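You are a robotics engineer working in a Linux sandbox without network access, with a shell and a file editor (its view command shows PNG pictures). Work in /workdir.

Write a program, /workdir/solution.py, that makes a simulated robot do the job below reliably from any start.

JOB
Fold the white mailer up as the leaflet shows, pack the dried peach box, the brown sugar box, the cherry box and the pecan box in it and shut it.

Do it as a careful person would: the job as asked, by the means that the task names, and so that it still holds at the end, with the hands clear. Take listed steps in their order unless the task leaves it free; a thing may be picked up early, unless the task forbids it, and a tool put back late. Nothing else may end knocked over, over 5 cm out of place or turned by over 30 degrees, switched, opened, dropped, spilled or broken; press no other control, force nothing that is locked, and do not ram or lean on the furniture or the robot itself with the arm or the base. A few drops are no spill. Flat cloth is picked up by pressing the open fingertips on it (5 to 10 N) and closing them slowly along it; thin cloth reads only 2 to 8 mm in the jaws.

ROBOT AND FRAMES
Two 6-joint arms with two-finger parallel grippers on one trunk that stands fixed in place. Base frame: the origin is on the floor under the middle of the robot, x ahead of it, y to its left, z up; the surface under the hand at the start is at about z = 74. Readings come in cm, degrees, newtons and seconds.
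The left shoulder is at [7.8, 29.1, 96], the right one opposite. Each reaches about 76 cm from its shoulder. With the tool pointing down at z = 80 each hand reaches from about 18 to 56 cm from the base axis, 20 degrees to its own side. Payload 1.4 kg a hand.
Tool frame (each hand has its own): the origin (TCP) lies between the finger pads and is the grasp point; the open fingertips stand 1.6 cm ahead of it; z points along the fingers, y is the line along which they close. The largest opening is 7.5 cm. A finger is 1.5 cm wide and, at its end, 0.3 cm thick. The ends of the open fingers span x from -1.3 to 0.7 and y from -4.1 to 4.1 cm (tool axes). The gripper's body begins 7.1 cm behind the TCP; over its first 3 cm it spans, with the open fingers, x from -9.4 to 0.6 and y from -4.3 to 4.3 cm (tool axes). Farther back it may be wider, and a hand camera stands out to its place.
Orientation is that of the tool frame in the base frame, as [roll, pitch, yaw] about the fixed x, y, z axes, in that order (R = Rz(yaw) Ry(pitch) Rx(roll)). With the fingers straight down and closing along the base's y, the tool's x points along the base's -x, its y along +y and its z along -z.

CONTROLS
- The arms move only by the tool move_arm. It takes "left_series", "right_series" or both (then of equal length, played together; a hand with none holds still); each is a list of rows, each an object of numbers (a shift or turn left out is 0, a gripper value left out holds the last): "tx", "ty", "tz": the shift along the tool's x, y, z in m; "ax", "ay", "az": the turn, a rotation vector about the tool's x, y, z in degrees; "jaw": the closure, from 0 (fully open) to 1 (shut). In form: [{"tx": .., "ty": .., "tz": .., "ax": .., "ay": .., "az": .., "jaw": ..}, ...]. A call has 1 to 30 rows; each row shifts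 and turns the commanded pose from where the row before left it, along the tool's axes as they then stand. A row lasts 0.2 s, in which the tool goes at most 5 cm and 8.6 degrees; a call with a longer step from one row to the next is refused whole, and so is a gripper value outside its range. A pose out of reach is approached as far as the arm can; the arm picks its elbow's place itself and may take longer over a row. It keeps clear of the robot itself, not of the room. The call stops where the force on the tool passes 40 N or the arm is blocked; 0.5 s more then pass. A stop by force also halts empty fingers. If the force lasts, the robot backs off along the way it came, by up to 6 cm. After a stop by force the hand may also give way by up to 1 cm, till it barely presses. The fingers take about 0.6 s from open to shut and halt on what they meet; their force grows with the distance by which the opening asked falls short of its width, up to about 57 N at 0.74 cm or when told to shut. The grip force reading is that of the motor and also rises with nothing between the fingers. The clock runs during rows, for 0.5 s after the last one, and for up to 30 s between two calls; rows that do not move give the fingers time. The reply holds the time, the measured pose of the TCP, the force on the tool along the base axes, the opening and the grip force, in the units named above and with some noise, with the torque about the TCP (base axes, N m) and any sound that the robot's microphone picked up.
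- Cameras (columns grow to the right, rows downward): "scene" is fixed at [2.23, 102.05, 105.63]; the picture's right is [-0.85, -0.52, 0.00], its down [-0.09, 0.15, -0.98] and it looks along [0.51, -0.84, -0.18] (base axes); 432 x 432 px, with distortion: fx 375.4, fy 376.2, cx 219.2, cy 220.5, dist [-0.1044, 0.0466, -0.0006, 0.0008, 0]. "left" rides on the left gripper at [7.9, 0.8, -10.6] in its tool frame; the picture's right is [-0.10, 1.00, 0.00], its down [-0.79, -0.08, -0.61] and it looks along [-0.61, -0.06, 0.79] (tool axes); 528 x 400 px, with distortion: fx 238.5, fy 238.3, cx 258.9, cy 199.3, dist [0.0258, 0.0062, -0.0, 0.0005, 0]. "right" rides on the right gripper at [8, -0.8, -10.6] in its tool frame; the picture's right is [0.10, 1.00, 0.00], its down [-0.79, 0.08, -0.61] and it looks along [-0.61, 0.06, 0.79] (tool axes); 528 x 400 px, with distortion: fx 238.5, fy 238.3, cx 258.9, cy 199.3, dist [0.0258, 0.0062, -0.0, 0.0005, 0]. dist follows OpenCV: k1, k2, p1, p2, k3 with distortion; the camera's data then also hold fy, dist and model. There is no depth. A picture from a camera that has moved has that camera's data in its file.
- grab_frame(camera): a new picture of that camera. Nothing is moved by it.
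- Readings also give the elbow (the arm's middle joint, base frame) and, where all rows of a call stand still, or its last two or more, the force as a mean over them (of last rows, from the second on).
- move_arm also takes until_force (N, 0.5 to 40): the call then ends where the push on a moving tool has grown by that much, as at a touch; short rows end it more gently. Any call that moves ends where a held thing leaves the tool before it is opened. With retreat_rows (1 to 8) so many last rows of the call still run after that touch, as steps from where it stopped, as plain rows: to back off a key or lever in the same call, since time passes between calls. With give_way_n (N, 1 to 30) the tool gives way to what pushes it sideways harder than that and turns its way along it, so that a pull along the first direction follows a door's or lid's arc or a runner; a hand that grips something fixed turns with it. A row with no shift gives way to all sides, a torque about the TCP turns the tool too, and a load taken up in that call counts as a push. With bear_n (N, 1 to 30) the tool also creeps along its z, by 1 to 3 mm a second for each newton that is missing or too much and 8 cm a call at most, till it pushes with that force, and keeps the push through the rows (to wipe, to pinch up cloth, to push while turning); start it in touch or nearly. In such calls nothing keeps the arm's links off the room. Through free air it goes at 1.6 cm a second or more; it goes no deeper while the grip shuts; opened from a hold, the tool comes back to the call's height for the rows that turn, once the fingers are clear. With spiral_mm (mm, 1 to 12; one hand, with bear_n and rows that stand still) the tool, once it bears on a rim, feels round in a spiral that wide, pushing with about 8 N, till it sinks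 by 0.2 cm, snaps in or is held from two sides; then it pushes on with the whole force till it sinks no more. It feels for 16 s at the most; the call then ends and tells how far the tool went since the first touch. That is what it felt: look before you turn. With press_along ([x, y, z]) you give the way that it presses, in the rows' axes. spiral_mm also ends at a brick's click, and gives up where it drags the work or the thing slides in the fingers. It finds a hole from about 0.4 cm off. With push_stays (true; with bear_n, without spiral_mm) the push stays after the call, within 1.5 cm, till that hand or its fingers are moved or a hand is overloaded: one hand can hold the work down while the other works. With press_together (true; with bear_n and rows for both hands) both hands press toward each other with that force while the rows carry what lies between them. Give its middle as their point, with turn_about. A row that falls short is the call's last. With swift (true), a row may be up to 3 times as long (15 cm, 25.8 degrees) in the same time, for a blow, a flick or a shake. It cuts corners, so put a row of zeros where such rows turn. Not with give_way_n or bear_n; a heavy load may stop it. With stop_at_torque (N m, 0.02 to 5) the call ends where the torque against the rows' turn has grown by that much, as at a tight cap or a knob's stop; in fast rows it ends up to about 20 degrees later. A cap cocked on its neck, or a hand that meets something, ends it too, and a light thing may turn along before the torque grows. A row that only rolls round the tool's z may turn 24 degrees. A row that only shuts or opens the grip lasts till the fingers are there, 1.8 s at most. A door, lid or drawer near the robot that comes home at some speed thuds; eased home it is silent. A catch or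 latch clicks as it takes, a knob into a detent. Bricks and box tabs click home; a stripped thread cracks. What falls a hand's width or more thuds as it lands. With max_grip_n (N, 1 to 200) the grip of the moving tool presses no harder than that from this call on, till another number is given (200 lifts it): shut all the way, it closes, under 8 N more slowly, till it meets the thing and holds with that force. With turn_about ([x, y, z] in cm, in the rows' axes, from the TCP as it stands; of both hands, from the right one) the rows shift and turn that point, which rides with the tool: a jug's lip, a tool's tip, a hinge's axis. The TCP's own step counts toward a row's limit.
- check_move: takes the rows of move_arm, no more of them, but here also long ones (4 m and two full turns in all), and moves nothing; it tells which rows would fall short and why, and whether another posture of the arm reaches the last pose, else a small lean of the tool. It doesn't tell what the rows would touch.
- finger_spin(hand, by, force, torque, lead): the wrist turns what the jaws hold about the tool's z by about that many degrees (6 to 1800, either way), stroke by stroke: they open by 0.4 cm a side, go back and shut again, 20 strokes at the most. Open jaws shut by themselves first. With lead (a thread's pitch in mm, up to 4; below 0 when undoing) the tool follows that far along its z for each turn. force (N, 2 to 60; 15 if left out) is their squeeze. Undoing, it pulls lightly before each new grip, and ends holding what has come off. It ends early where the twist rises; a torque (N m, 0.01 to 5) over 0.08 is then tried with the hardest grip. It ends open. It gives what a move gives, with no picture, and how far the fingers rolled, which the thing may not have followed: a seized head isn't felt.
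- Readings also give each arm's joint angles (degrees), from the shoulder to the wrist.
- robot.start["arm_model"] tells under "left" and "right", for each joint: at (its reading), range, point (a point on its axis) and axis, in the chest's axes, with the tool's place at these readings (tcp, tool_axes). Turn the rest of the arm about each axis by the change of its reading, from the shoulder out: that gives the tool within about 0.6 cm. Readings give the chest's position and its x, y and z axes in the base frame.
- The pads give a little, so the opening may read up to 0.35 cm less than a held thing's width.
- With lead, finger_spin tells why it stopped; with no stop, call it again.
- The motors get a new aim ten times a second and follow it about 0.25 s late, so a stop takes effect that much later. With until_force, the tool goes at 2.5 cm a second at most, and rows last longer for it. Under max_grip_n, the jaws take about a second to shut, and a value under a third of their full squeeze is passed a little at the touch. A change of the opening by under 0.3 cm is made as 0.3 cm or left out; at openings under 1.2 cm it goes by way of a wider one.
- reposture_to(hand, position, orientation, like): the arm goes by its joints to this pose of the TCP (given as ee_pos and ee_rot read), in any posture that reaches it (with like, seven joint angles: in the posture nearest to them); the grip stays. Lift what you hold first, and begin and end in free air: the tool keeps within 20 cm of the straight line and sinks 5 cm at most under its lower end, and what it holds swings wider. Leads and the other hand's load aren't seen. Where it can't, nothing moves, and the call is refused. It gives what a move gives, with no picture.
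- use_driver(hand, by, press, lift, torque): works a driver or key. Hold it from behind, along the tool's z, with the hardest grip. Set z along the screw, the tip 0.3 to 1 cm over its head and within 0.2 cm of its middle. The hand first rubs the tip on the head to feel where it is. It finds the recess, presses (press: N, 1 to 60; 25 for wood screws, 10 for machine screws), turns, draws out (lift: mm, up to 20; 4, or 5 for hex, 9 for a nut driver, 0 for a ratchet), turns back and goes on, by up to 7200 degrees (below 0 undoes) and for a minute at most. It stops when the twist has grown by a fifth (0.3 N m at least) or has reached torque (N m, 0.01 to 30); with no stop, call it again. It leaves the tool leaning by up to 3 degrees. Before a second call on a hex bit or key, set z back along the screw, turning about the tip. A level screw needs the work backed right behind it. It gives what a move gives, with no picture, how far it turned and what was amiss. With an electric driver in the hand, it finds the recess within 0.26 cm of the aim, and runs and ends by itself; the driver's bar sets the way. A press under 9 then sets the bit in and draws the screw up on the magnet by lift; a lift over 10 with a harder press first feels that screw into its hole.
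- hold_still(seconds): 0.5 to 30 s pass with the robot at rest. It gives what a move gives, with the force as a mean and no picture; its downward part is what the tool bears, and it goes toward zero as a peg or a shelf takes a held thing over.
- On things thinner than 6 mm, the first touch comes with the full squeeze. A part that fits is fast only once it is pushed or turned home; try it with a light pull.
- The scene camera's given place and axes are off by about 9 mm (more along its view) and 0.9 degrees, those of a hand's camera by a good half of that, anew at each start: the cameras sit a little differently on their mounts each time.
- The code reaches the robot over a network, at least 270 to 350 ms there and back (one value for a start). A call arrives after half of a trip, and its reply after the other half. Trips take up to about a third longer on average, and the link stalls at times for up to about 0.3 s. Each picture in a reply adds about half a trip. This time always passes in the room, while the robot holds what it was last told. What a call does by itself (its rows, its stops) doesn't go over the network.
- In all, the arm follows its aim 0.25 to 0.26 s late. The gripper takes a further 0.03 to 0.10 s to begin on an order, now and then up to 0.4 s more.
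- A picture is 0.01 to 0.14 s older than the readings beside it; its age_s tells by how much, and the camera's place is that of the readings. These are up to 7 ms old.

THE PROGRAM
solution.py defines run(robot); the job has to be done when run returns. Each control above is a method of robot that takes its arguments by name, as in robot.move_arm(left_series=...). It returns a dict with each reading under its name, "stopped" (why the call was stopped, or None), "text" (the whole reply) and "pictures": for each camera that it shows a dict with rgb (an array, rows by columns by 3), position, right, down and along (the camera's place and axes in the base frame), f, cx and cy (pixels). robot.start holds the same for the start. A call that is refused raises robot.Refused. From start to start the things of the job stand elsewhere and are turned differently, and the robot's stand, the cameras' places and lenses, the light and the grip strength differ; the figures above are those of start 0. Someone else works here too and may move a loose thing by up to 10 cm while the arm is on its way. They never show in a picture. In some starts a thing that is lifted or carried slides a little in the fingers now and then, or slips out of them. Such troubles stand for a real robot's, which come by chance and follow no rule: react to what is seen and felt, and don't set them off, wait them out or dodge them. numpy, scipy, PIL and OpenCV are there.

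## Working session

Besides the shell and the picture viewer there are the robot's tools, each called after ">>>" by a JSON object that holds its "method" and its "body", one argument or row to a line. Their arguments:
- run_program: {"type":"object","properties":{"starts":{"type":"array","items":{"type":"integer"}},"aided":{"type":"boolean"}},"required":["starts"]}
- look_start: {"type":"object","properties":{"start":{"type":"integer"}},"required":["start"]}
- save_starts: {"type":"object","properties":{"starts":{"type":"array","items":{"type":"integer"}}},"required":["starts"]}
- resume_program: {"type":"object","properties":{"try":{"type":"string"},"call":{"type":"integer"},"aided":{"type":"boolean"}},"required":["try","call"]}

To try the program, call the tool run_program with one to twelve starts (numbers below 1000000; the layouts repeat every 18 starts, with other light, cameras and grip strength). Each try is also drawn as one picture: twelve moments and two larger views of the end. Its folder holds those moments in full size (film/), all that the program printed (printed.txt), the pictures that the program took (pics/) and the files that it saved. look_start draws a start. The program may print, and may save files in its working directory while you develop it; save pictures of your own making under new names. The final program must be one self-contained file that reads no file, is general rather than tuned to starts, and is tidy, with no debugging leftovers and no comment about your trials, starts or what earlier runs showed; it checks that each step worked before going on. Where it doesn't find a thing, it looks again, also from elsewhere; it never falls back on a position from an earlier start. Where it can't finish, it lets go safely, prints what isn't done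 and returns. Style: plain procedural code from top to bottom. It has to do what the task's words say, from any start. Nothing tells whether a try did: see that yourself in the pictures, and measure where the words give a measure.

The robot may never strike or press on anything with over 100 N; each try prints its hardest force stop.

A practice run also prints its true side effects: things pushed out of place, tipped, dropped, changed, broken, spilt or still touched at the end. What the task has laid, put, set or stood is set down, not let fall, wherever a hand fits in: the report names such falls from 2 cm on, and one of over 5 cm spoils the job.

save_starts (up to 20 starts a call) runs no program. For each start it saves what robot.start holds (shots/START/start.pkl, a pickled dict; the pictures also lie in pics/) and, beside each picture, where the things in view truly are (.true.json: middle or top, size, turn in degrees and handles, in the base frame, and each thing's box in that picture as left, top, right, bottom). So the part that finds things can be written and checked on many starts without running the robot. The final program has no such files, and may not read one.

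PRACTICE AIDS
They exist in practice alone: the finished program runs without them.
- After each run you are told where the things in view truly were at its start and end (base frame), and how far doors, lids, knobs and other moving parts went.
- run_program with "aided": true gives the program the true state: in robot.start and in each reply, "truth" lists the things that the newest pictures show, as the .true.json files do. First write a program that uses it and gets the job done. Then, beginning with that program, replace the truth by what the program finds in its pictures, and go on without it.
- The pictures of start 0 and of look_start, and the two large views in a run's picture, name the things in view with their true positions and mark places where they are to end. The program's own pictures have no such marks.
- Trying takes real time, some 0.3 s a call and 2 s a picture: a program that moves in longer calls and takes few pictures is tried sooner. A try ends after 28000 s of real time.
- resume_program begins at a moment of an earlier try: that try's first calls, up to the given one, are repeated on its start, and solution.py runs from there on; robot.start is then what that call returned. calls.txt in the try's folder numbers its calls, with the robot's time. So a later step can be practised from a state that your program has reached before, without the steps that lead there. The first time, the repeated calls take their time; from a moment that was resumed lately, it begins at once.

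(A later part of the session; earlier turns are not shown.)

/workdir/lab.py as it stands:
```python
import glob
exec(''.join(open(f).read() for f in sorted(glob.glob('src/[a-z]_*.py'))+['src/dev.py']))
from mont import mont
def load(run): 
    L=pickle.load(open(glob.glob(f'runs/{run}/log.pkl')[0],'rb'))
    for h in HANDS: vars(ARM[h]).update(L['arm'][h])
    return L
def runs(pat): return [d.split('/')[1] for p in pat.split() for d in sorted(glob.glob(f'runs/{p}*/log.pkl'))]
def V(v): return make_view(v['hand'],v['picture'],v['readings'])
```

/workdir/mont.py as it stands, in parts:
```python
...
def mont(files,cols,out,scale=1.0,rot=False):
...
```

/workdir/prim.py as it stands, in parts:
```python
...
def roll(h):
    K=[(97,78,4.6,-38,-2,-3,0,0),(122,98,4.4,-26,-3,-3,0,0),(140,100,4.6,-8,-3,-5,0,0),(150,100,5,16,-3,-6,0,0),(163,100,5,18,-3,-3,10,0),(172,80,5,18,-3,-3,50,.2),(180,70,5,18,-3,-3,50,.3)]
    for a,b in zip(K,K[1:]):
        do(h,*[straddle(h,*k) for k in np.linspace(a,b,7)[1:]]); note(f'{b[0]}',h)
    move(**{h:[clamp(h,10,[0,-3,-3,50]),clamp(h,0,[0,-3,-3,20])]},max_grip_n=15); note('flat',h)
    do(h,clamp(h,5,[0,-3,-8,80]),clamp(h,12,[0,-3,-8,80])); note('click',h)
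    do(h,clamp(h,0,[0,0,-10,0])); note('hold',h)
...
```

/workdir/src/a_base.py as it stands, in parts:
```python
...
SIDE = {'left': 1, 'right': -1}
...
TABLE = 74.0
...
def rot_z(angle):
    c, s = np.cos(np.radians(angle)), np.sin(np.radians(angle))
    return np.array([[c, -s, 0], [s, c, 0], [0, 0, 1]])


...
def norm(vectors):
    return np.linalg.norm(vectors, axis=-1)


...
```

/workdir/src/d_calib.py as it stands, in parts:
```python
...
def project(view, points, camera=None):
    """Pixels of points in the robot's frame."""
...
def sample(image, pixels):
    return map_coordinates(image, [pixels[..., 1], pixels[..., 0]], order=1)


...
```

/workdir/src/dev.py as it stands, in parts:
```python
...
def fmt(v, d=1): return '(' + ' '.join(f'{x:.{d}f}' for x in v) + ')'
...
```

View /workdir/start0/pics/000_scene.png

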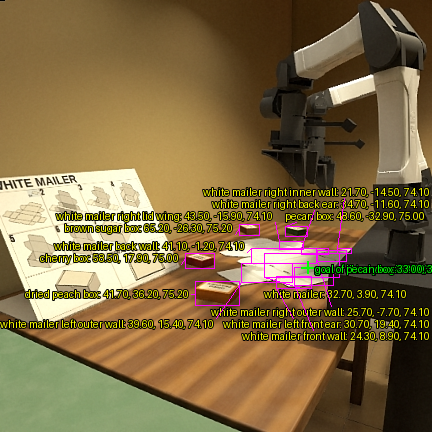

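```bash
cd /workdir && ls runs | tail -30 | tr '\n' ' '; echo; ls runs/076*/ runs/077*/; cat mont.py; cat t6.py; echo ----; cat t5.py; echo ----; cat t4.py; echo; cat mot.py | head -80
```

```text
051_start2 052_start2 053_start2 054_start2 055_start2 056_start2 057_start2 058_start2 059_start2 060_start2 061_start2 062_start2 063_start2 064_start2 065_start2 066_start2 067_start2 068_start2 069_start2 070_start2 071_start2 072_start2 073_start2 074_start2 075_start2 076_start2 077_start0 077_start15 077_start4 077_start6 
runs/076_start2/:
calls.txt
film
film.png
log.pkl
o.txt
pics
printed.txt
solution.py

runs/077_start0/:
calls.txt
film
film.png
log.pkl
o.txt
pics
printed.txt
solution.py

runs/077_start15/:
calls.txt
film
film.png
log.pkl
o.txt
pics
printed.txt
solution.py

runs/077_start4/:
calls.txt
film
film.png
log.pkl
o.txt
pics
printed.txt
solution.py

runs/077_start6/:
calls.txt
film
film.png
log.pkl
o.txt
pics
printed.txt
solution.py
import cv2,sys,numpy as np
def mont(files,cols,out,scale=1.0,rot=False):
    ims=[cv2.imread(f) if isinstance(f,str) else f for f in files]
    if rot: ims=[cv2.rotate(i,cv2.ROTATE_180) for i in ims]
    ims=[cv2.resize(i,None,fx=scale,fy=scale,interpolation=cv2.INTER_AREA if scale<1 else cv2.INTER_CUBIC) for i in ims]
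    h=max(i.shape[0] for i in ims);w=max(i.shape[1] for i in ims)
    rows=(len(ims)+cols-1)//cols
    M=np.zeros((rows*h,cols*w,3),np.uint8)
    for k,i in enumerate(ims):
        M[k//cols*h:k//cols*h+i.shape[0],k%cols*w:k%cols*w+i.shape[1]]=i
    cv2.imwrite(out,M)
if __name__=='__main__':
    mont(sys.argv[4:],int(sys.argv[2]),sys.argv[1],float(sys.argv[3]))
exec(''.join(open(f).read() for f in 'kin.py model.py dev.py mot.py pan.py prim.py'.split()))
import an, fit0
L=pickle.load(open('runs/076_start2/log.pkl','rb')); h='left'
Q=np.unique(np.array([e['arm'][k]['q'] for e in L if 'arm' in e for k in HANDS if e['arm'][k]['pose'][0][2]<90]).round(),axis=0)[::3]
pic=L[0]['r']['pictures'][h]; mount=pickle.load(open('CAL.pkl','rb'))['003_start2',h][1]
def J(f): 
    f0=f(PRIOR); return np.array([(f(PRIOR+d*.01)-f0)/.01 for d in np.diag(SIGMA)]).T
def tipf(q): 
    g=grav(h,q)
    def f(X): p,R=true_pose(h,q,np.zeros(6),X,g); return p+R@TIP
    return f
JT=np.vstack([J(tipf(q)) for q in Q]); print(len(Q),Q.min(0),Q.max(0))
P,N,_=fit0.samples(fit0.SEG); rng=np.random.default_rng(0); C=[]
while len(C)<500:
    v=np.round([rng.uniform(26,50),rng.uniform(-12,24),rng.uniform(9,22),5*rng.integers(-22,22),5*rng.integers(-8,4),5*rng.integers(-9,5)])
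    p=v[:3]+[0,0,74]; R=Ry(v[4])@Rx(v[5])@Rz(v[3])@DOWN; q=ik(h,p,R)
    H=hull(0)@R.T+p
    if margin(q)<7 or not 25<q[4]<150 or slab((p,R),0)<4 or H[:,2].min()<81 or H[:,0].max()>57: continue
    cam=true_cam((p,R),mount,PRIOR); cnt=[]
    for c in ((28,10),(40,-8),(40,12),(28,-6),(34,3)):
        X=P+[*c,74]; u=an.proj(pic,cam,X); ok=(u>8).all(1)&(u[:,0]<520)&((u[:,1]<170)|((abs(u[:,0]-259)>(u[:,1]-150)*.9)&(u[:,1]<300)))&(np.linalg.norm(X-cam[0],axis=1)<45); cnt.append(ok.sum())
    if min(cnt)<110: continue
    g=grav(h,q); sg=rng.choice([-1,1],6)
    j=J(lambda Z:an.proj(pic,true_cam(true_pose(h,q,sg,Z,g),mount,Z),X[ok][::5]).ravel())*.6
    C.append((v,q,j.T@j))
j=J(lambda Z:an.proj(pic,true_cam((np.zeros(3),np.eye(3)),mount,Z),[[.57,0,1.6],[.57,3.9,1.6],[.57,-3.9,1.6]]).ravel())*1.5
I0=np.eye(28)+j.T@j; S=[]; M=JT.T@JT/len(Q)
cost=lambda S:np.sqrt(np.trace(np.linalg.solve(I0+sum(C[i][2] for i in S),M)))
for n in range(10):
    S.append(min(range(len(C)),key=lambda i:cost(S+[i]))); print(n+1,round(cost(S),3),end='; ')
for n in range(20): S=S[1:]; S.append(min((i for i in range(len(C)) if i not in S),key=lambda i:cost(S+[i])))
print(cost(S))
for i in sorted(S,key=lambda i:C[i][0][3]): print(C[i][0].astype(int).tolist(),C[i][1].round())
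----
from lab import *
for run in runs('077'):
    L=load(run); vs=[V(v) for v in L['views'][-6:]]; T=L['views'][-1]['truth']
    for n in GOODS:
        o=''
        for v in vs:
            s,p=spot_box(v,n,(50,25*SIDE[v.hand]),32)
            o+=f' {s:.2f}{fmt((p-[*T[n][:2],T[n][3]]+90)%180-90)}' if s else ' -'
        print(n[:6],o)
----
for f in 'kin model dev mot pan prim'.split(): exec(open(f+'.py').read())
SH=dict(F=90,B=90,**{s+k:90 for s in 'lr' for k in ('fe','be','O','t','I')})
h='left'; P=lambda x:(x['p'],x['R'])
def T(c,L,Wd,psi,s=7,d=4.2):
    BOX.update(c=np.array([c,0,74.]),M=np.eye(3)); X={k:at(k,*wing(90,L,Wd,psi,s,d)) for k in HANDS}
    print(c,L,Wd,psi,chk(h,X[h],.2,dict(SH,L=L,lW=Wd),('lW',)),'arms %.1f'%apart(*[balls(k,P(X[k]),.2) for k in HANDS]),frames(h,ik(h,*P(X[h])))[2][3])
for c in (30,35,40):
    for psi in (45,55): T(c,-45,38,psi)
for c in (35,40,46):
    for L in (-20,0,20,35,45): T(c,L,92,53)

import copy
HANDS=('left','right')
KP=np.array([80,80,80,10,10,10.])
TIP=np.array([0,0,1.6])
class A: pass
class Stop(Exception): pass
ARM={h:A() for h in HANDS}
OUT=[]
def setup(robot,run='003_start2',resume=None):
    init(robot); C=pickle.load(open('/workdir/CAL.pkl','rb'))
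    for h,a in ARM.items():
        a.X,a.mount=C[run,h]; a.lag=np.array([.25,1.2,.85,.85,.85,.75]); a.q=ik(h,*CMD[h]); a.s=np.zeros(6); a.F=np.zeros(3); a.u=a.q.copy()
        a.pose=true_pose(h,a.q,a.s,a.X); a.w=robot.start[h+'_width']; a.trim=np.zeros(6)
    if resume:
        import glob
        LOG[:]=pickle.load(open(glob.glob(f'/workdir/runs/{resume[0]}*/log.pkl')[0],'rb'))[:resume[1]+1]; e=[x for x in LOG if 'arm' in x][-1]
        for h in HANDS: ARM[h].__dict__.update(e['arm'][h]); CMD[h]=e['cmd'][h]
        ST['r']=e['r']; ANG.update(e.get('ang',{})); BOX.update(e.get('box',{}))
def load_of(h,q,F):
    p,R,pts,ax=frames(h,q); return (np.cross(ax,p+R@TIP-pts)@F[:3]+(ax@F[3:] if len(F)>3 else 0))/100
def actual(h,q,F):
    a=ARM[h]; return true_pose(h,q-np.r_[.05,a.X[6:10],.6]*load_of(h,q,F),a.s,a.X)
def solve(h,P,F=np.zeros(3)):
    a=ARM[h]; t=ik(h,*P); q=t-a.X[:6]
    if t[2]<=0: return t
    for _ in range(3): q=q+t-ik(h,*actual(h,q,F))
    return q
def read(h): return ik(h,*pose(ST['r'],h))
def force(h):
    a=ARM[h]; q=read(h); t=np.radians(ik(h,*CMD[h])-q-a.lag*a.s)*KP; w=1/(np.radians(a.lag)*KP)
    return np.linalg.lstsq(np.array([load_of(h,q,f) for f in np.eye(3)]).T*w[:,None],t*w,rcond=None)[0]
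def now(h): return actual(h,read(h),force(h) if ARM[h].F.any() else np.zeros(3))
def command(h,P,F):
    a=ARM[h]; q=solve(h,P,F); u=q+np.degrees(load_of(h,q,F)/KP)+a.trim
    a.s=np.clip(a.s+(u-a.u)/.1,-1,1); a.u=u; a.q=q; a.pose=P; a.F=F
    return fk(h,np.clip(u+a.lag*a.s,LIM[:,0]+.5,LIM[:,1]-.5))
def hull(w):
    P=[[x,s*y,z] for s in (1,-1) for x,y,z in ((.6,w/2+.3,1.6),(-.5,w/2+.3,1.6),(-9,w/2+2.4,-5.3),(.6,w/2+2.4,-5.3),(-9.4,4.3,-6.3),(.6,4.3,-6.3),(-9.4,4.3,-8.5),(.6,4.3,-8.5),(-7.2,2.8,-20),(-1.6,2.8,-20),(10.6,2.2,-10),(10.6,2.2,-13))]
    P=np.array(P); t=np.linspace(0,1,5)[:,None,None,None]
    return np.r_[(P[:20,None]*t+P[None,:20]*(1-t)).reshape(-1,3),P[20:]]
def slab(P,w):
    X=hull(w)@P[1].T+P[0]; return np.hypot(np.maximum(X[:,0]-15,0),np.maximum(abs(X[:,2]-84.5)-3,0)).min()
def balls(h,P,w):
    pts=frames(h,ik(h,*P))[2]; t=np.linspace(0,1,9)[:,None]; d=pts[4]-pts[3]; ax=frames(h,ik(h,*P))[3]
    X=np.r_[hull(w)@P[1].T+P[0]]; Y=np.r_[pts[2]+t*(pts[3]-pts[2]),pts[3]+t[::4]*d,pts[4]+SIDE[h]*ax[4]*7*t[::4]]
    return np.r_[X,Y],np.r_[np.zeros(len(X)),np.full(len(Y),3.3)]
def apart(a,b):
    from scipy.spatial.distance import cdist
    return (cdist(a[0],b[0])-a[1][:,None]-b[1]).min()
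def six(F): return np.r_[F,np.zeros(6)][:6]
def W(p=None,R=None,w=None,F=None,v=2.5,n=None): return dict(p=p,R=R,w=w,F=F,v=v,n=n)
def move(left=None,right=None,**kw):
    S={}
    for h,ws in (('left',left),('right',right)):
        if ws is None: continue
        a=ARM[h]; S[h]=[(CMD[h],a.w)]
        for x in ([ws] if isinstance(ws,dict) else ws):
            P=line(a.pose,(a.pose[0] if x['p'] is None else x['p'],a.pose[1] if x['R'] is None else x['R']),x['v'],5,x['n'])
            F0=six(a.F); F1=F0 if x['F'] is None else six(x['F']); w0=a.w; a.w=w0 if x['w'] is None else x['w']
            for i,y in enumerate(P):
                if margin(solve(h,y))<2 or solve(h,y)[4]<17: print('REACH',len(LOG),h,y[0],solve(h,y)); assert ST.get('dry') or margin(solve(h,y))>-3
                f=(i+1)/len(P); S[h].append((command(h,y,F0+(F1-F0)*f),a.w))
    return send({h:S[h][1:] for h in S},**kw)
def send(S,**kw):
    import re
    n=max(map(len,S.values())); rows={h:[] for h in S}
    S={h:[(CMD[h],0)]+S[h]+[S[h][-1]]*(n-len(S[h])) for h in S}
    for i in range(1,n+1):
        k=max(len(line(S[h][i-1][0],S[h][i][0],4.8,8.4)) for h in S)
        for h in S: rows[h]+=[(y,S[h][i][1]) for y in line(S[h][i-1][0],S[h][i][0],n=k)]
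    if ST.get('dry'):
        g=[apart(*[balls(k,*(rows[k][i] if k in S else (CMD[k],ARM[k].w))) for k in HANDS]) for i in range(len(rows[h]))]
        if min(g)<1.6: print('ARMS',len(LOG),np.argmin(g),len(g),round(min(g),1))
    for i in range(0,len(rows[h]),30):
        arg={}
        for h in S:
            arg[h+'_series']=[]
            for y,w in rows[h][i:i+30]:
                if slab(y,w)<1.6: ST.get('dry') and print('SLAB',len(LOG),h,y[0],slab(y,w))
                arg[h+'_series'].append(row(CMD[h],y,np.clip(1-w/7.5,0,1))); CMD[h]=y
```

```bash
cd /workdir && cat > t7.py <<'E'
import json,glob,numpy as np
for s in range(18):
    T={}
    for f in glob.glob(f'shots/{s}/**/*.true.json',recursive=True):
        t=json.load(open(f)); t=t if isinstance(t,list) else t['things']
        T.update({x['name']:x for x in t})
    o=f'{s:2d}'
    for n in ('white mailer','dried peach box','cherry box','brown sugar box','pecan box'):
        if n in T:
            x=T[n]; c=x['centre']; d=np.hypot(c[0]-6,abs(c[1])-30)
            o+=f" | {c[0]:4.0f}{c[1]:4.0f}{x['yaw']+(90 if n[0]=='w' else 0):5.0f}"+('' if n[0]=='w' else f' d{d:.0f}')
        else: o+=' |      ?         '
    print(o,[n for n in T if 'mailer' not in n and 'box' not in n])
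E
python3 t7.py; python3 t5.py; tail -15 runs/076_start2/solution.py; cat runs/076_start2/printed.txt | tail -5
```

```text
 0 |   33   4  -31 |   42  36    7 d36 |   58  18  167 d54 |   65 -26  140 d59 |   49 -33  155 d43 []
 1 |   33  -0  -21 |   51  33  -70 d45 |   32  33 -136 d26 |   29 -30  107 d23 |   47 -31   48 d41 []
 2 |   39   2   -8 |   56  38 -106 d51 |   35  34  117 d29 |   49 -33   78 d43 |   29 -28    1 d23 []
 3 |   41  13   -3 |   44  47 -127 d41 |   57  33   15 d51 |   59 -25 -115 d53 |   49 -17 -150 d45 []
 4 |   35   5  -14 |   53  29   97 d47 |   51  42   81 d46 |   48 -18   -8 d44 |   64 -21  120 d59 []
 5 |   40  -5  -13 |   57  34   83 d51 |   51  24    6 d45 |   52 -27  175 d46 |   34 -37 -101 d29 []
 6 |   35   3   18 |   46  46   73 d43 |   35  35 -123 d30 |   49 -24 -106 d43 |   69 -11  -26 d66 []
 7 |   29  -5   13 |   38  26  -87 d33 |   56  20 -116 d51 |   39 -36   67 d34 |   53 -33  111 d47 []
 8 |   33   4   10 |   43  42  -15 d39 |   50  32   45 d44 |   66 -23 -114 d61 |   54 -26    8 d48 []
 9 |   33  -9   -6 |   50  16 -158 d46 |   38  25  136 d32 |   58 -31  -18 d52 |   54 -42  -35 d49 []
10 |   32  10    0 |   43  42  -77 d39 |   52  31  131 d46 |   41 -27  154 d35 |   45 -18 -161 d41 []
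11 |   38  -6   -6 |   36  31  167 d30 |   50  30 -112 d44 |   53 -37  -61 d48 |   53 -28   -7 d47 []
12 |   28  -0    7 |   41  26  -95 d35 |   49  24  -95 d43 |   58 -30  121 d52 |   48 -20  106 d44 ['screw band', 'jam jar']
13 |   36  10   -4 |   46  41  174 d41 |   55  30  -29 d49 |   47 -27   78 d41 |   69 -14   10 d65 []
14 |   27   5   -4 |   37  40  111 d33 |   48  40    4 d44 |   49 -43  169 d45 |   48 -21  -94 d43 []
15 |   27   4   15 |   43  36   34 d38 |   54  28  144 d48 |   64 -14  101 d60 |   46 -24 -177 d40 []
16 |   36  12    2 |   44  45  -49 d41 |   54  35  -99 d48 |   56 -20  166 d51 |   44 -20 -107 d40 []
17 |   34   6    0 |   43  42   36 d39 |   51  28 -132 d45 |   45 -39  104 d40 |   61 -20   58 d56 []
dried   0.56(0.3 0.3 -9.0) 0.25(24.2 -62.4 85.0) - - - 0.28(23.7 -61.7 -11.0)
brown   0.59(-6.7 45.2 24.0) 0.96(0.4 -0.0 0.0) - - 0.57(-7.2 44.8 32.0) 0.93(0.0 0.3 0.0)
cherry  0.73(0.3 0.5 -1.0) - 1.08(0.3 0.4 1.0) - 0.82(0.1 0.4 1.0) -
pecan   - 0.77(0.4 0.2 -1.0) - - - 1.02(0.2 0.3 -1.0)
dried   0.56(-0.1 0.3 0.0) 0.24(20.9 -50.2 -78.0) - - - 0.21(20.5 -50.7 -64.0)
brown   0.67(-10.6 43.1 41.0) 0.96(-0.2 -0.3 -1.0) - 1.26(-0.1 -0.2 -1.0) 0.53(-11.0 42.4 45.0) 0.81(-0.4 -0.5 1.0)
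cherry  1.02(-0.3 0.2 0.0) - - - 1.10(-0.3 0.0 0.0) -
pecan   - - - 0.51(-0.2 -0.0 5.0) - 0.99(-0.3 -0.0 1.0)
dried   0.69(-0.4 -0.1 -1.0) 0.42(10.3 -50.1 35.0) - - 0.90(-0.5 -0.3 -1.0) 0.36(9.4 -50.0 39.0)
brown   0.18(-31.6 56.0 56.0) 0.53(14.7 -4.0 -54.0) - 0.64(-0.3 -0.4 -4.0) - 0.81(-1.0 -0.4 -2.0)
cherry  0.80(-0.4 -0.2 -3.0) - - 0.23(13.2 -63.7 -15.0) 1.15(-0.4 -0.2 -1.0) -
pecan   - 0.56(-0.6 -0.5 2.0) - 0.84(-0.6 -0.5 0.0) - 0.51(-1.0 -0.3 2.0)
dried   0.25(0.1 -0.1 -21.0) 0.34(22.5 -57.8 59.0) - - - -
brown   0.47(-3.0 70.2 6.0) 0.32(19.9 12.5 56.0) - 0.62(-0.0 0.2 2.0) - 1.45(0.0 0.2 0.0)
cherry  0.80(-0.1 0.4 -1.0) - - - - -
pecan   - 0.62(-0.1 0.2 0.0) 0.64(0.3 0.4 0.0) 0.93(-0.1 0.4 0.0) 0.47(0.3 0.5 6.0) 0.63(-0.1 0.3 6.0)
    move(right=[E(*k,n=1) for k in np.linspace(K[-1],(50,50,0),10)],left=push(o,0,7)); N('back',h,o)
    P=lambda L,T,f,w=6,r=4.2,**k:fing(h,lidpt(L,12,Y,T,r),-1,w,38,35,F=Ry(90-L-T)@[0,0,-f],**k)
    do(h,fing(h,[-14,0,15],0,0,30,35),P(50,35,0)); N('ready',h)
    K=[(50,35,0),(50,65,0),(50,90,1),(50,115,3),(58,115,3,4.5),(68,107,2,4.5)]
    K=[(k+(6,))[:4] for k in K]
    for a,b in zip(K,K[1:]):
        move(right=[P(*k,n=1) for k in np.linspace(a,b,7)[1:]],left=push(o,[-b[2],0,0],6)); N(f'{b}',h,o)
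    move(right=[P(68,100,0,6,n=4),fing(h,[-9,0,12],-1,7.5,38,35)],left=push(o,0,4)); N('off',h)
def shut():
    h='right'; o='left'
    do(o,rise(o,8),fing(o,[5,18,18],0,0,0,35))
    do(h,fing(h,[-7,1,17],0,0,10),fing(h,[-3.5,1,14],0,0,5),fing(h,[-4.5,1,7.7],0,0,5,F=-8*UP,v=1)); N('press',h)
    do(h,push(h,0),rise(h,8)); N('free'); wait(20); N('free')
def main(robot):
    setup(robot,resume=('075',227)); fix(); tuck(); shut()
```

```bash
cd /workdir && cat > t8.py <<'E'
from lab import *
L=load('077_start0'); vs=L['views'][-6:]
mont([np.asarray(v['picture']['rgb'])[...,::-1].copy() for v in vs[0::2]+vs[1::2]],3,'v/a.png',.8)
E
python3 t8.py
```

```text
(no output)
```

View /workdir/v/a.png

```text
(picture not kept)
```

```bash
cd /workdir; r=076; for i in 1 2 3 4 5 6 7 8 9 10 11 12 13 14 15 16 17 18 19 20; do f=runs/${r}_start2/solution.py; echo "## $r"; sed -n '/^def main/,$p' $f | tail -n +2 | cut -c1-330; n=$(grep -o "resume=('[0-9]*'" $f | tail -1 | grep -o '[0-9][0-9][0-9]'); [ -z "$n" ] && break; r=$n; done
```

```text
## 076
    setup(robot,resume=('075',227)); fix(); tuck(); shut()
## 075
    setup(robot,resume=('068',202)); sync(); lower(); crease(); tuck()
## 068
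    setup(robot,resume=('067',194)); wings()
## 067
    setup(robot,resume=('065',149)); T=truth(LOG[0]['r']); T.update(truth(LOG[1]['r']))
    both(lambda h:at(h,[-1,27,14],Ry(-15))); pack(T); grab('scene'); note('packed'); shift((31,0)); wings()
## 065
    setup(robot,resume=('064',129)); h='right'; o='left'
    move(**{k:W(ARM[k].pose[0]-[0,8,0],F=np.array([0,-2,-2.]),n=12) for k in HANDS}); note('back',o,h)
    release(o,2); G=lambda **k:at(o,[-1.5,9.45,4],Ry(-32),(.5,0,1.6),**k); do(o,G(n=5)); move(left=[G(w=0,n=4),G(F=[0,2,-10],n=3)],max_grip_n=200); note('re',o)
    roll(h); release(h,4); release(o,4); move(**{k:[rise(k,9),at(k,[-2,18,14],Ry(-15))] for k in HANDS},max_grip_n=200); grab('scene'); note('end')
## 064
    setup(robot,resume=('062',96)); h='right'; o='left'
    do(o,clamp(o,0,[0,0,-3,0])); unhold(h,10); BOX['c']=BOX['c']+[0,8,0]; do(o,clamp(o,0,[0,2,-3,0],n=10),clamp(o,0,[0,0,-12,0])); note('moved',o); ears(h,False); side(h)
    release(o,4); do(o,rise(o,9),at(o,[-2,18,14],Ry(-15))); roll(h); release(h,4); do(h,rise(h,9),at(h,[-2,18,14],Ry(-15))); grab('scene'); note('end')
## 062
    setup(robot,resume=('061',93)); h='left'; o='right'
    def G(phi,fz,tx,z=2.9): return at(h,np.array([-.8,9.43,z])+[0,2.2*np.sin(np.radians(phi)),0],Rx(phi)@Ry(-15),(.5,0,1.6),w=0,F=[0,-3,fz,tx,0,0],n=4)
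    move(left=[G(10,-3,50),G(0,-3,20)],max_grip_n=15); note('flat',h)
    for phi in (5,10,15,20):
        do(h,G(phi,-8,80)); note(f'phi{phi}',h)
    do(h,push(h,[0,-3,-3],4)); note('rel',h)
    move(left=[W(w=w,n=1) for w in (2.5,3,3.3,3.6,4,4.5)],max_grip_n=200); note('free',h)
## 061
    setup(robot,resume=('060',82)); h='left'; o='right'; unhold(o,2); hold(o,(0,8),Rx(-35)@Rz(-90),12,(0,-1.5),2,5.2); roll(h)
    roll(h,[(150,100,5,16,-3,-6,0,0),(163,100,5,18,-3,-2,10,0),(172,80,5,18,-3,-2,50,.2),(180,70,5,18,-3,-2,50,.3),(180,90,5,24,-3,-4,70,.2)])
    do(h,push(h,[0,-3,-3],4))
    move(left=[W(w=w,n=1) for w in (3,3.3,3.6,4,4.5)],max_grip_n=200); note('free',h)
## 060
    setup(robot,resume=('056',44)); h='left'; front_wall(h); unhold('right',3); ears(h); side(h)
    move(left=W(w=0,n=5),max_grip_n=9); note('shut',h)
    for f in (10,16,22,28):
        do(h,push(h,[0,-3,-f],4)); note(f'f{f}',h)
    do(h,push(h,[0,-3,0],4))
    move(left=[W(w=w,n=1) for w in (1.3,1.6,2,2.5,3)],max_grip_n=200); note('free',h)
## 056
    setup(robot); grab('scene'); sync()
    drag((28.5,0),0); back_wall('left'); front_wall('left'); unhold('right',3); ears('left'); side('left'); h='left'
    do(h,push(h,[0,-3,-15],4)); note('f',h); do(h,push(h,[0,-3,0],4))
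    move(left=[W(w=w,n=1) for w in (1.3,1.6,2,2.5,3)]); note('free',h)
```

```bash
cd /workdir && cat pan.py | head -70
```

```text
# panel: parent, hinge point in the flat blank, fold axis, outline
def mirror(P): return P+[(x,-y) for x,y in P[::-1]]
def across(P): return P+[(-x,y) for x,y in P[::-1]]
PAN={'floor':(None,(0,0),(1,0),mirror([(-6.15,9.83),(6.15,9.83)])),
 'F':('floor',(-6.15,0),(0,1),mirror([(-13.43,1),(-13.43,9.5),(-6.15,9.5)])+[(-12.7,-.7),(-12.43,0),(-12.7,.7)]),
 'B':('floor',(6.15,0),(0,-1),mirror([(6.15,9.5),(13.45,9.5)])),
 'L':('B',(13.45,0),(0,-1),mirror([(13.45,8.8),(25.45,8.8)])),
 'T':('L',(25.45,0),(0,-1),mirror([(25.45,8.27),(29.82,8.27),(30.97,7.96),(31.81,7.12),(32.12,5.97)]))}
for k_,s_ in (('l',1),('r',-1)):
    m_=lambda P:[(x,s_*y) for x,y in P]; ear_=[(6.4,9.5),(6.4,14.85),(6.8,15.22),(11.65,15.22),(13.03,12.75),(13.2,9.5)]
    PAN[k_+'fe']=('F',(0,9.5*s_),(s_,0),m_([(-x,y) for x,y in ear_]))
    PAN[k_+'be']=('B',(0,9.5*s_),(s_,0),m_(ear_))
    PAN[k_+'O']=('floor',(0,9.83*s_),(s_,0),m_(across([(6.29,9.83),(6.29,17.13)])))
    PAN[k_+'t']=(k_+'O',(0,17.13*s_),(s_,0),m_(across([(6.1,17.13),(5.87,17.82)])))
    PAN[k_+'I']=(k_+'t',(0,17.82*s_),(s_,0),m_(across([(5.87,17.82),(5.6,24.88),(4.3,24.88),(4.2,25.2),(2.2,25.2),(2.1,24.88)])))
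    PAN[k_+'W']=('L',(0,8.66*s_),(s_,0),m_([(13.75,8.66),(13.85,9.8),(14.25,10.9),(15,12),(16,13.05),(17.2,14.1),(18.7,15.11),(22.5,15.11),(24.75,8.66)]))
def placed(ang):
    T={None:(np.array([0,0,.14]),np.eye(3))}
    for k,(par,o,ax,P) in PAN.items():
        o=np.array([*o,0.]); Q=(Rx(ax[0]*ang.get(k,0)) if ax[0] else Ry(ax[1]*ang.get(k,0))); p,R=T[par]; T[k]=p+R@(o-Q@o),R@Q
    return T
def samples(k,d=.5):
    P=np.array(PAN[k][3],np.float32); lo,hi=P.min(0),P.max(0)
    G=[(x,y) for x in np.arange(lo[0],hi[0],d) for y in np.arange(lo[1],hi[1],d) if cv2.pointPolygonTest(P,(float(x),float(y)),False)>=0]
    E=[a+(b-a)*t for a,b in zip(P,np.roll(P,-1,0)) for t in np.arange(0,1,d/np.linalg.norm(b-a))]
    return np.c_[np.array(G+E),np.zeros(len(G+E))]
SAMP={}
def boxd(X,lo,hi):
    d=np.maximum(np.array(lo)-X,X-hi); return np.linalg.norm(np.maximum(d,0),axis=1)+np.minimum(d.max(1),0)
def hand_dist(X,w):
    x,y,z=X.T; y=abs(y); t=1.6-z
    D={'fin':np.max([x-.6,(-.5-1.29*t-x)/1.63,-9.2-x,w/2-y,(y-w/2-.23-.3*t)/1.04,-t,t-7.9],0),'body':boxd(X,[-9.4,-4.3,-8.5],[.6,4.3,-6.3]),
       'wr':boxd(X,[-7.4,-3,-20],[-1.4,3,-8.5]),'cam':boxd(X,[7.2,-2.2,-13],[10.2,2.2,-10]),'rod':boxd(X,[-2,-1.2,-12.5],[8,1.2,-10.5])}
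    return D
def clear(x,w,ang,skip=(),lim=1):
    if not SAMP: SAMP.update({k:samples(k) for k in PAN})
    T=placed(ang); out=[]
    for k in PAN:
        X=((SAMP[k]@T[k][1].T+T[k][0])@BOX['M'].T+BOX['c']-x['p'])@x['R']
        for n,d in hand_dist(X,w).items():
            if d.min()-.14<lim and not(k in skip and n=='fin'): out.append(f'{n}-{k}:{d.min()-.14:.1f}')
    return ' '.join(out)
def chk(h,x,w=0,ang=None,skip=()):
    q=ik(h,x['p'],x['R']); z=(hull(w)@x['R'].T+x['p'])[:,2].min()-74
    return f"{q.round(0).astype(int)} m{margin(q):.0f} z{z:.1f} s{slab((x['p'],x['R']),w):.0f} "+(clear(x,w,ang,skip) if ang else '')
```

```bash
cd /workdir && cat > src/e_goods.py <<'E'
# ---------------------------------------------------------------- finding the boxes

LARGE, SMALL = (8.0, 5.2, 2.4), (6.8, 4.6, 2.1)
# The size of each box, and how red and how green the rim round its label is.
GOODS = {'dried peach box': (LARGE, (.89, .46)), 'brown sugar box': (LARGE, (.45, .19)),
         'cherry box': (SMALL, (.65, .07)), 'pecan box': (SMALL, (.1, .27))}
RIM, LABEL = .2, .75  # how far from the edge of a box's top they are looked for


def rim_colour(view, size, place, top):
    """The colour of a box's rim against its label, in terms that glare does not change."""
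    ring = np.array([(a, b, 0) for s in (1, -1) for t in np.linspace(-.7, .7, 8) for a, b in ((s, t), (t, s))])
    colours = []
    for inset in (RIM, LABEL):
        pixels = project(view, ring * (np.divide(size, 2) - inset) @ rot_z(place[2]).T + [*place[:2], TABLE + top])
        colours.append([np.median(sample(view.rgb[..., i], pixels)) + 1 for i in range(3)])
    red, green, blue = np.divide(*colours)
    return np.array([red - blue, green - blue]) / max(1 - blue, .05)


def spot_labels(view, size, near, radius, base):
    """Light rectangles in a darker rim that fit the top of a box: their contrast, size, x, y and yaw."""
    step, turn = (.2, 5) if radius > 3 else (.1, 2)
    reach = int((radius + 5) / step)
    grid = np.dstack([*np.mgrid[-reach:reach + 1, -reach:reach + 1] * step, np.zeros((2 * reach + 1,) * 2)])
    pixels = project(view, grid + [*near[:2], TABLE + base + size[2]])
    plan = np.dstack([np.log(sample(view.rgb[..., 2], pixels) + 8), sample(view.free, pixels)])
    found = []
    for yaw in range(0, 180, turn):
        image = cv2.warpAffine(plan, cv2.getRotationMatrix2D((reach, reach), -yaw, 1), plan.shape[:2])
        sides = []
        for axis in (0, 1):
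            length = int(.36 * size[1 - axis] / step) * 2 + 1
            strips = cv2.blur(image, (1, length) if axis else (length, 1))
            for sign in (1, -1):
                label, rim = (np.roll(strips, sign * round((size[axis] / 2 - inset) / step), axis)
                              for inset in (LABEL, RIM))
                sides.append((label[..., 0] - rim[..., 0]) * (rim[..., 1] > .9))
        scores = (4 / np.sum(1 / np.maximum(sides, .01), axis=0) * (norm(grid) < radius)).astype(np.float32)
        for line, column in np.argwhere((scores > .35) & (scores == cv2.dilate(scores, np.ones((21, 21))))):
            found.append((scores[line, column], size, *(near[:2] + (rot_z(yaw) @ grid[line, column])[:2]), yaw))
    return found


def spot_boxes(view, near, radius, base=0.0):
    """The boxes that lie within a radius, at a height. For each: how clearly it is seen, and its x, y and yaw."""
    def labels(centre, within):
        return [label for size in (LARGE, SMALL) for label in spot_labels(view, size, centre, within, base)]

    seen, spots = {}, []
    for rough in sorted(labels(near, radius), reverse=True):
        if all(norm(np.subtract(rough[2:4], spot)) > 4 for spot in spots):
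            spots.append(rough[2:4])
            score, size, *place = max(labels(rough[2:], 1), default=rough)
            colour = rim_colour(view, size, place, base + size[2])
            name = min(GOODS, key=lambda each: norm(colour - GOODS[each][1]))
            if GOODS[name][0] == size and norm(colour - GOODS[name][1]) < .25:
                seen.setdefault(name, (score, np.array(place)))
    return seen


E
cat > t5.py <<'E'
from lab import *
import sys
for run in runs(sys.argv[1]):
    L=load(run); vs=[V(v) for v in L['views'][-6:]]; T=L['views'][-1]['truth']; t=time.time()
    S=[spot_boxes(v,(50,25*SIDE[v.hand]),32) for v in vs]; print(run,round(time.time()-t,1))
    for n in GOODS:
        print(n[:6],*[f' {s[n][0]:.2f}{fmt((s[n][1]-[*T[n][:2],T[n][3]]+90)%180-90)}' if n in s else '-' for s in S])
E
python3 t5.py 077
```

```text
077_start0 5.0
dried   0.64(0.4 0.4 -3.0) - - - - -
brown  -  1.20(0.2 0.1 0.0) - - -  1.07(0.1 0.2 0.0)
cherry  0.83(0.2 0.5 1.0) -  1.24(0.3 0.4 1.0) -  0.98(-0.0 0.4 1.0) -
pecan  -  0.84(0.4 0.2 -1.0) - - -  1.12(0.3 0.3 -1.0)
077_start15 4.3
dried   0.65(-0.1 0.3 -2.0) - - - - -
brown  -  1.05(-0.2 -0.4 -1.0) -  1.34(-0.1 -0.1 -1.0) -  1.04(-0.4 -0.3 -1.0)
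cherry  1.09(-0.2 0.2 0.0) - - -  1.20(-0.3 -0.0 0.0) -
pecan  - - -  0.61(-0.0 -0.0 -5.0) -  1.11(-0.2 -0.0 -1.0)
077_start4 5.3
dried   0.75(-0.4 0.0 -1.0) - - -  0.98(-0.5 -0.2 -1.0) -
brown  -  0.70(14.4 -4.1 -56.0) -  0.78(-0.5 -0.4 -2.0) -  1.15(-0.8 -0.4 -2.0)
cherry  0.90(-0.3 -0.0 -1.0) - - -  1.23(-0.4 -0.3 -1.0) -
pecan  - - -  0.94(-0.7 -0.5 0.0) -  0.65(-0.9 -0.4 0.0)
077_start6 4.3
dried  - - - - - -
brown  - - -  0.82(-0.1 0.1 0.0) -  1.53(0.0 0.2 0.0)
cherry  0.89(-0.0 0.4 1.0) - - - - -
pecan  -  0.78(-0.0 0.1 0.0) -  1.01(0.1 0.2 0.0) -  0.75(-0.1 0.2 0.0)
```

```bash
cd /workdir && python3 - <<'E'
import json,glob
for f in glob.glob('shots/12/**/*.true.json',recursive=True):
    t=json.load(open(f)); t=t if isinstance(t,list) else t['things']
    for x in t:
        if 'mailer' not in x['name'] and 'box' not in x['name']: print(f,x)
from mont import mont
mont([glob.glob(f'shots/{s}/**/*scene.png',recursive=True)[0] for s in range(18)],6,'v/a.png',.6)
E
```

```text
shots/12/pics/000_scene.true.json {'name': 'screw band', 'centre': [27.7, 78.1, 74.8], 'size': [5.8, 5.8, 1.7], 'yaw': -90.0, 'tilt': 0, 'foot_top_z': [74.0, 75.7]}
shots/12/pics/000_scene.true.json {'name': 'screw band', 'centre': [36.5, 78.1, 74.8], 'size': [5.8, 5.8, 1.7], 'yaw': -90.0, 'tilt': 0, 'foot_top_z': [74.0, 75.7]}
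shots/12/pics/000_scene.true.json {'name': 'jam jar', 'centre': [45.4, 78.0, 77.3], 'size': [5.8, 5.8, 6.6], 'yaw': -95.0, 'tilt': 0, 'foot_top_z': [74.0, 80.6], 'box': [150, 184, 163, 199]}
shots/12/pics/000_right.true.json {'name': 'screw band', 'centre': [27.7, 78.1, 74.8], 'size': [5.8, 5.8, 1.7], 'yaw': -90.0, 'tilt': 0, 'foot_top_z': [74.0, 75.7]}
shots/12/pics/000_right.true.json {'name': 'screw band', 'centre': [36.5, 78.1, 74.8], 'size': [5.8, 5.8, 1.7], 'yaw': -90.0, 'tilt': 0, 'foot_top_z': [74.0, 75.7]}
shots/12/pics/000_right.true.json {'name': 'jam jar', 'centre': [45.4, 78.0, 77.3], 'size': [5.8, 5.8, 6.6], 'yaw': -95.0, 'tilt': 0, 'foot_top_z': [74.0, 80.6]}
shots/12/pics/000_left.true.json {'name': 'screw band', 'centre': [27.7, 78.1, 74.8], 'size': [5.8, 5.8, 1.7], 'yaw': -90.0, 'tilt': 0, 'foot_top_z': [74.0, 75.7], 'box': [462, 46, 525, 98]}
shots/12/pics/000_left.true.json {'name': 'screw band', 'centre': [36.5, 78.1, 74.8], 'size': [5.8, 5.8, 1.7], 'yaw': -90.0, 'tilt': 0, 'foot_top_z': [74.0, 75.7], 'box': [434, 115, 483, 153]}
shots/12/pics/000_left.true.json {'name': 'jam jar', 'centre': [45.4, 78.0, 77.3], 'size': [5.8, 5.8, 6.6], 'yaw': -95.0, 'tilt': 0, 'foot_top_z': [74.0, 80.6], 'box': [413, 165, 470, 210]}
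```

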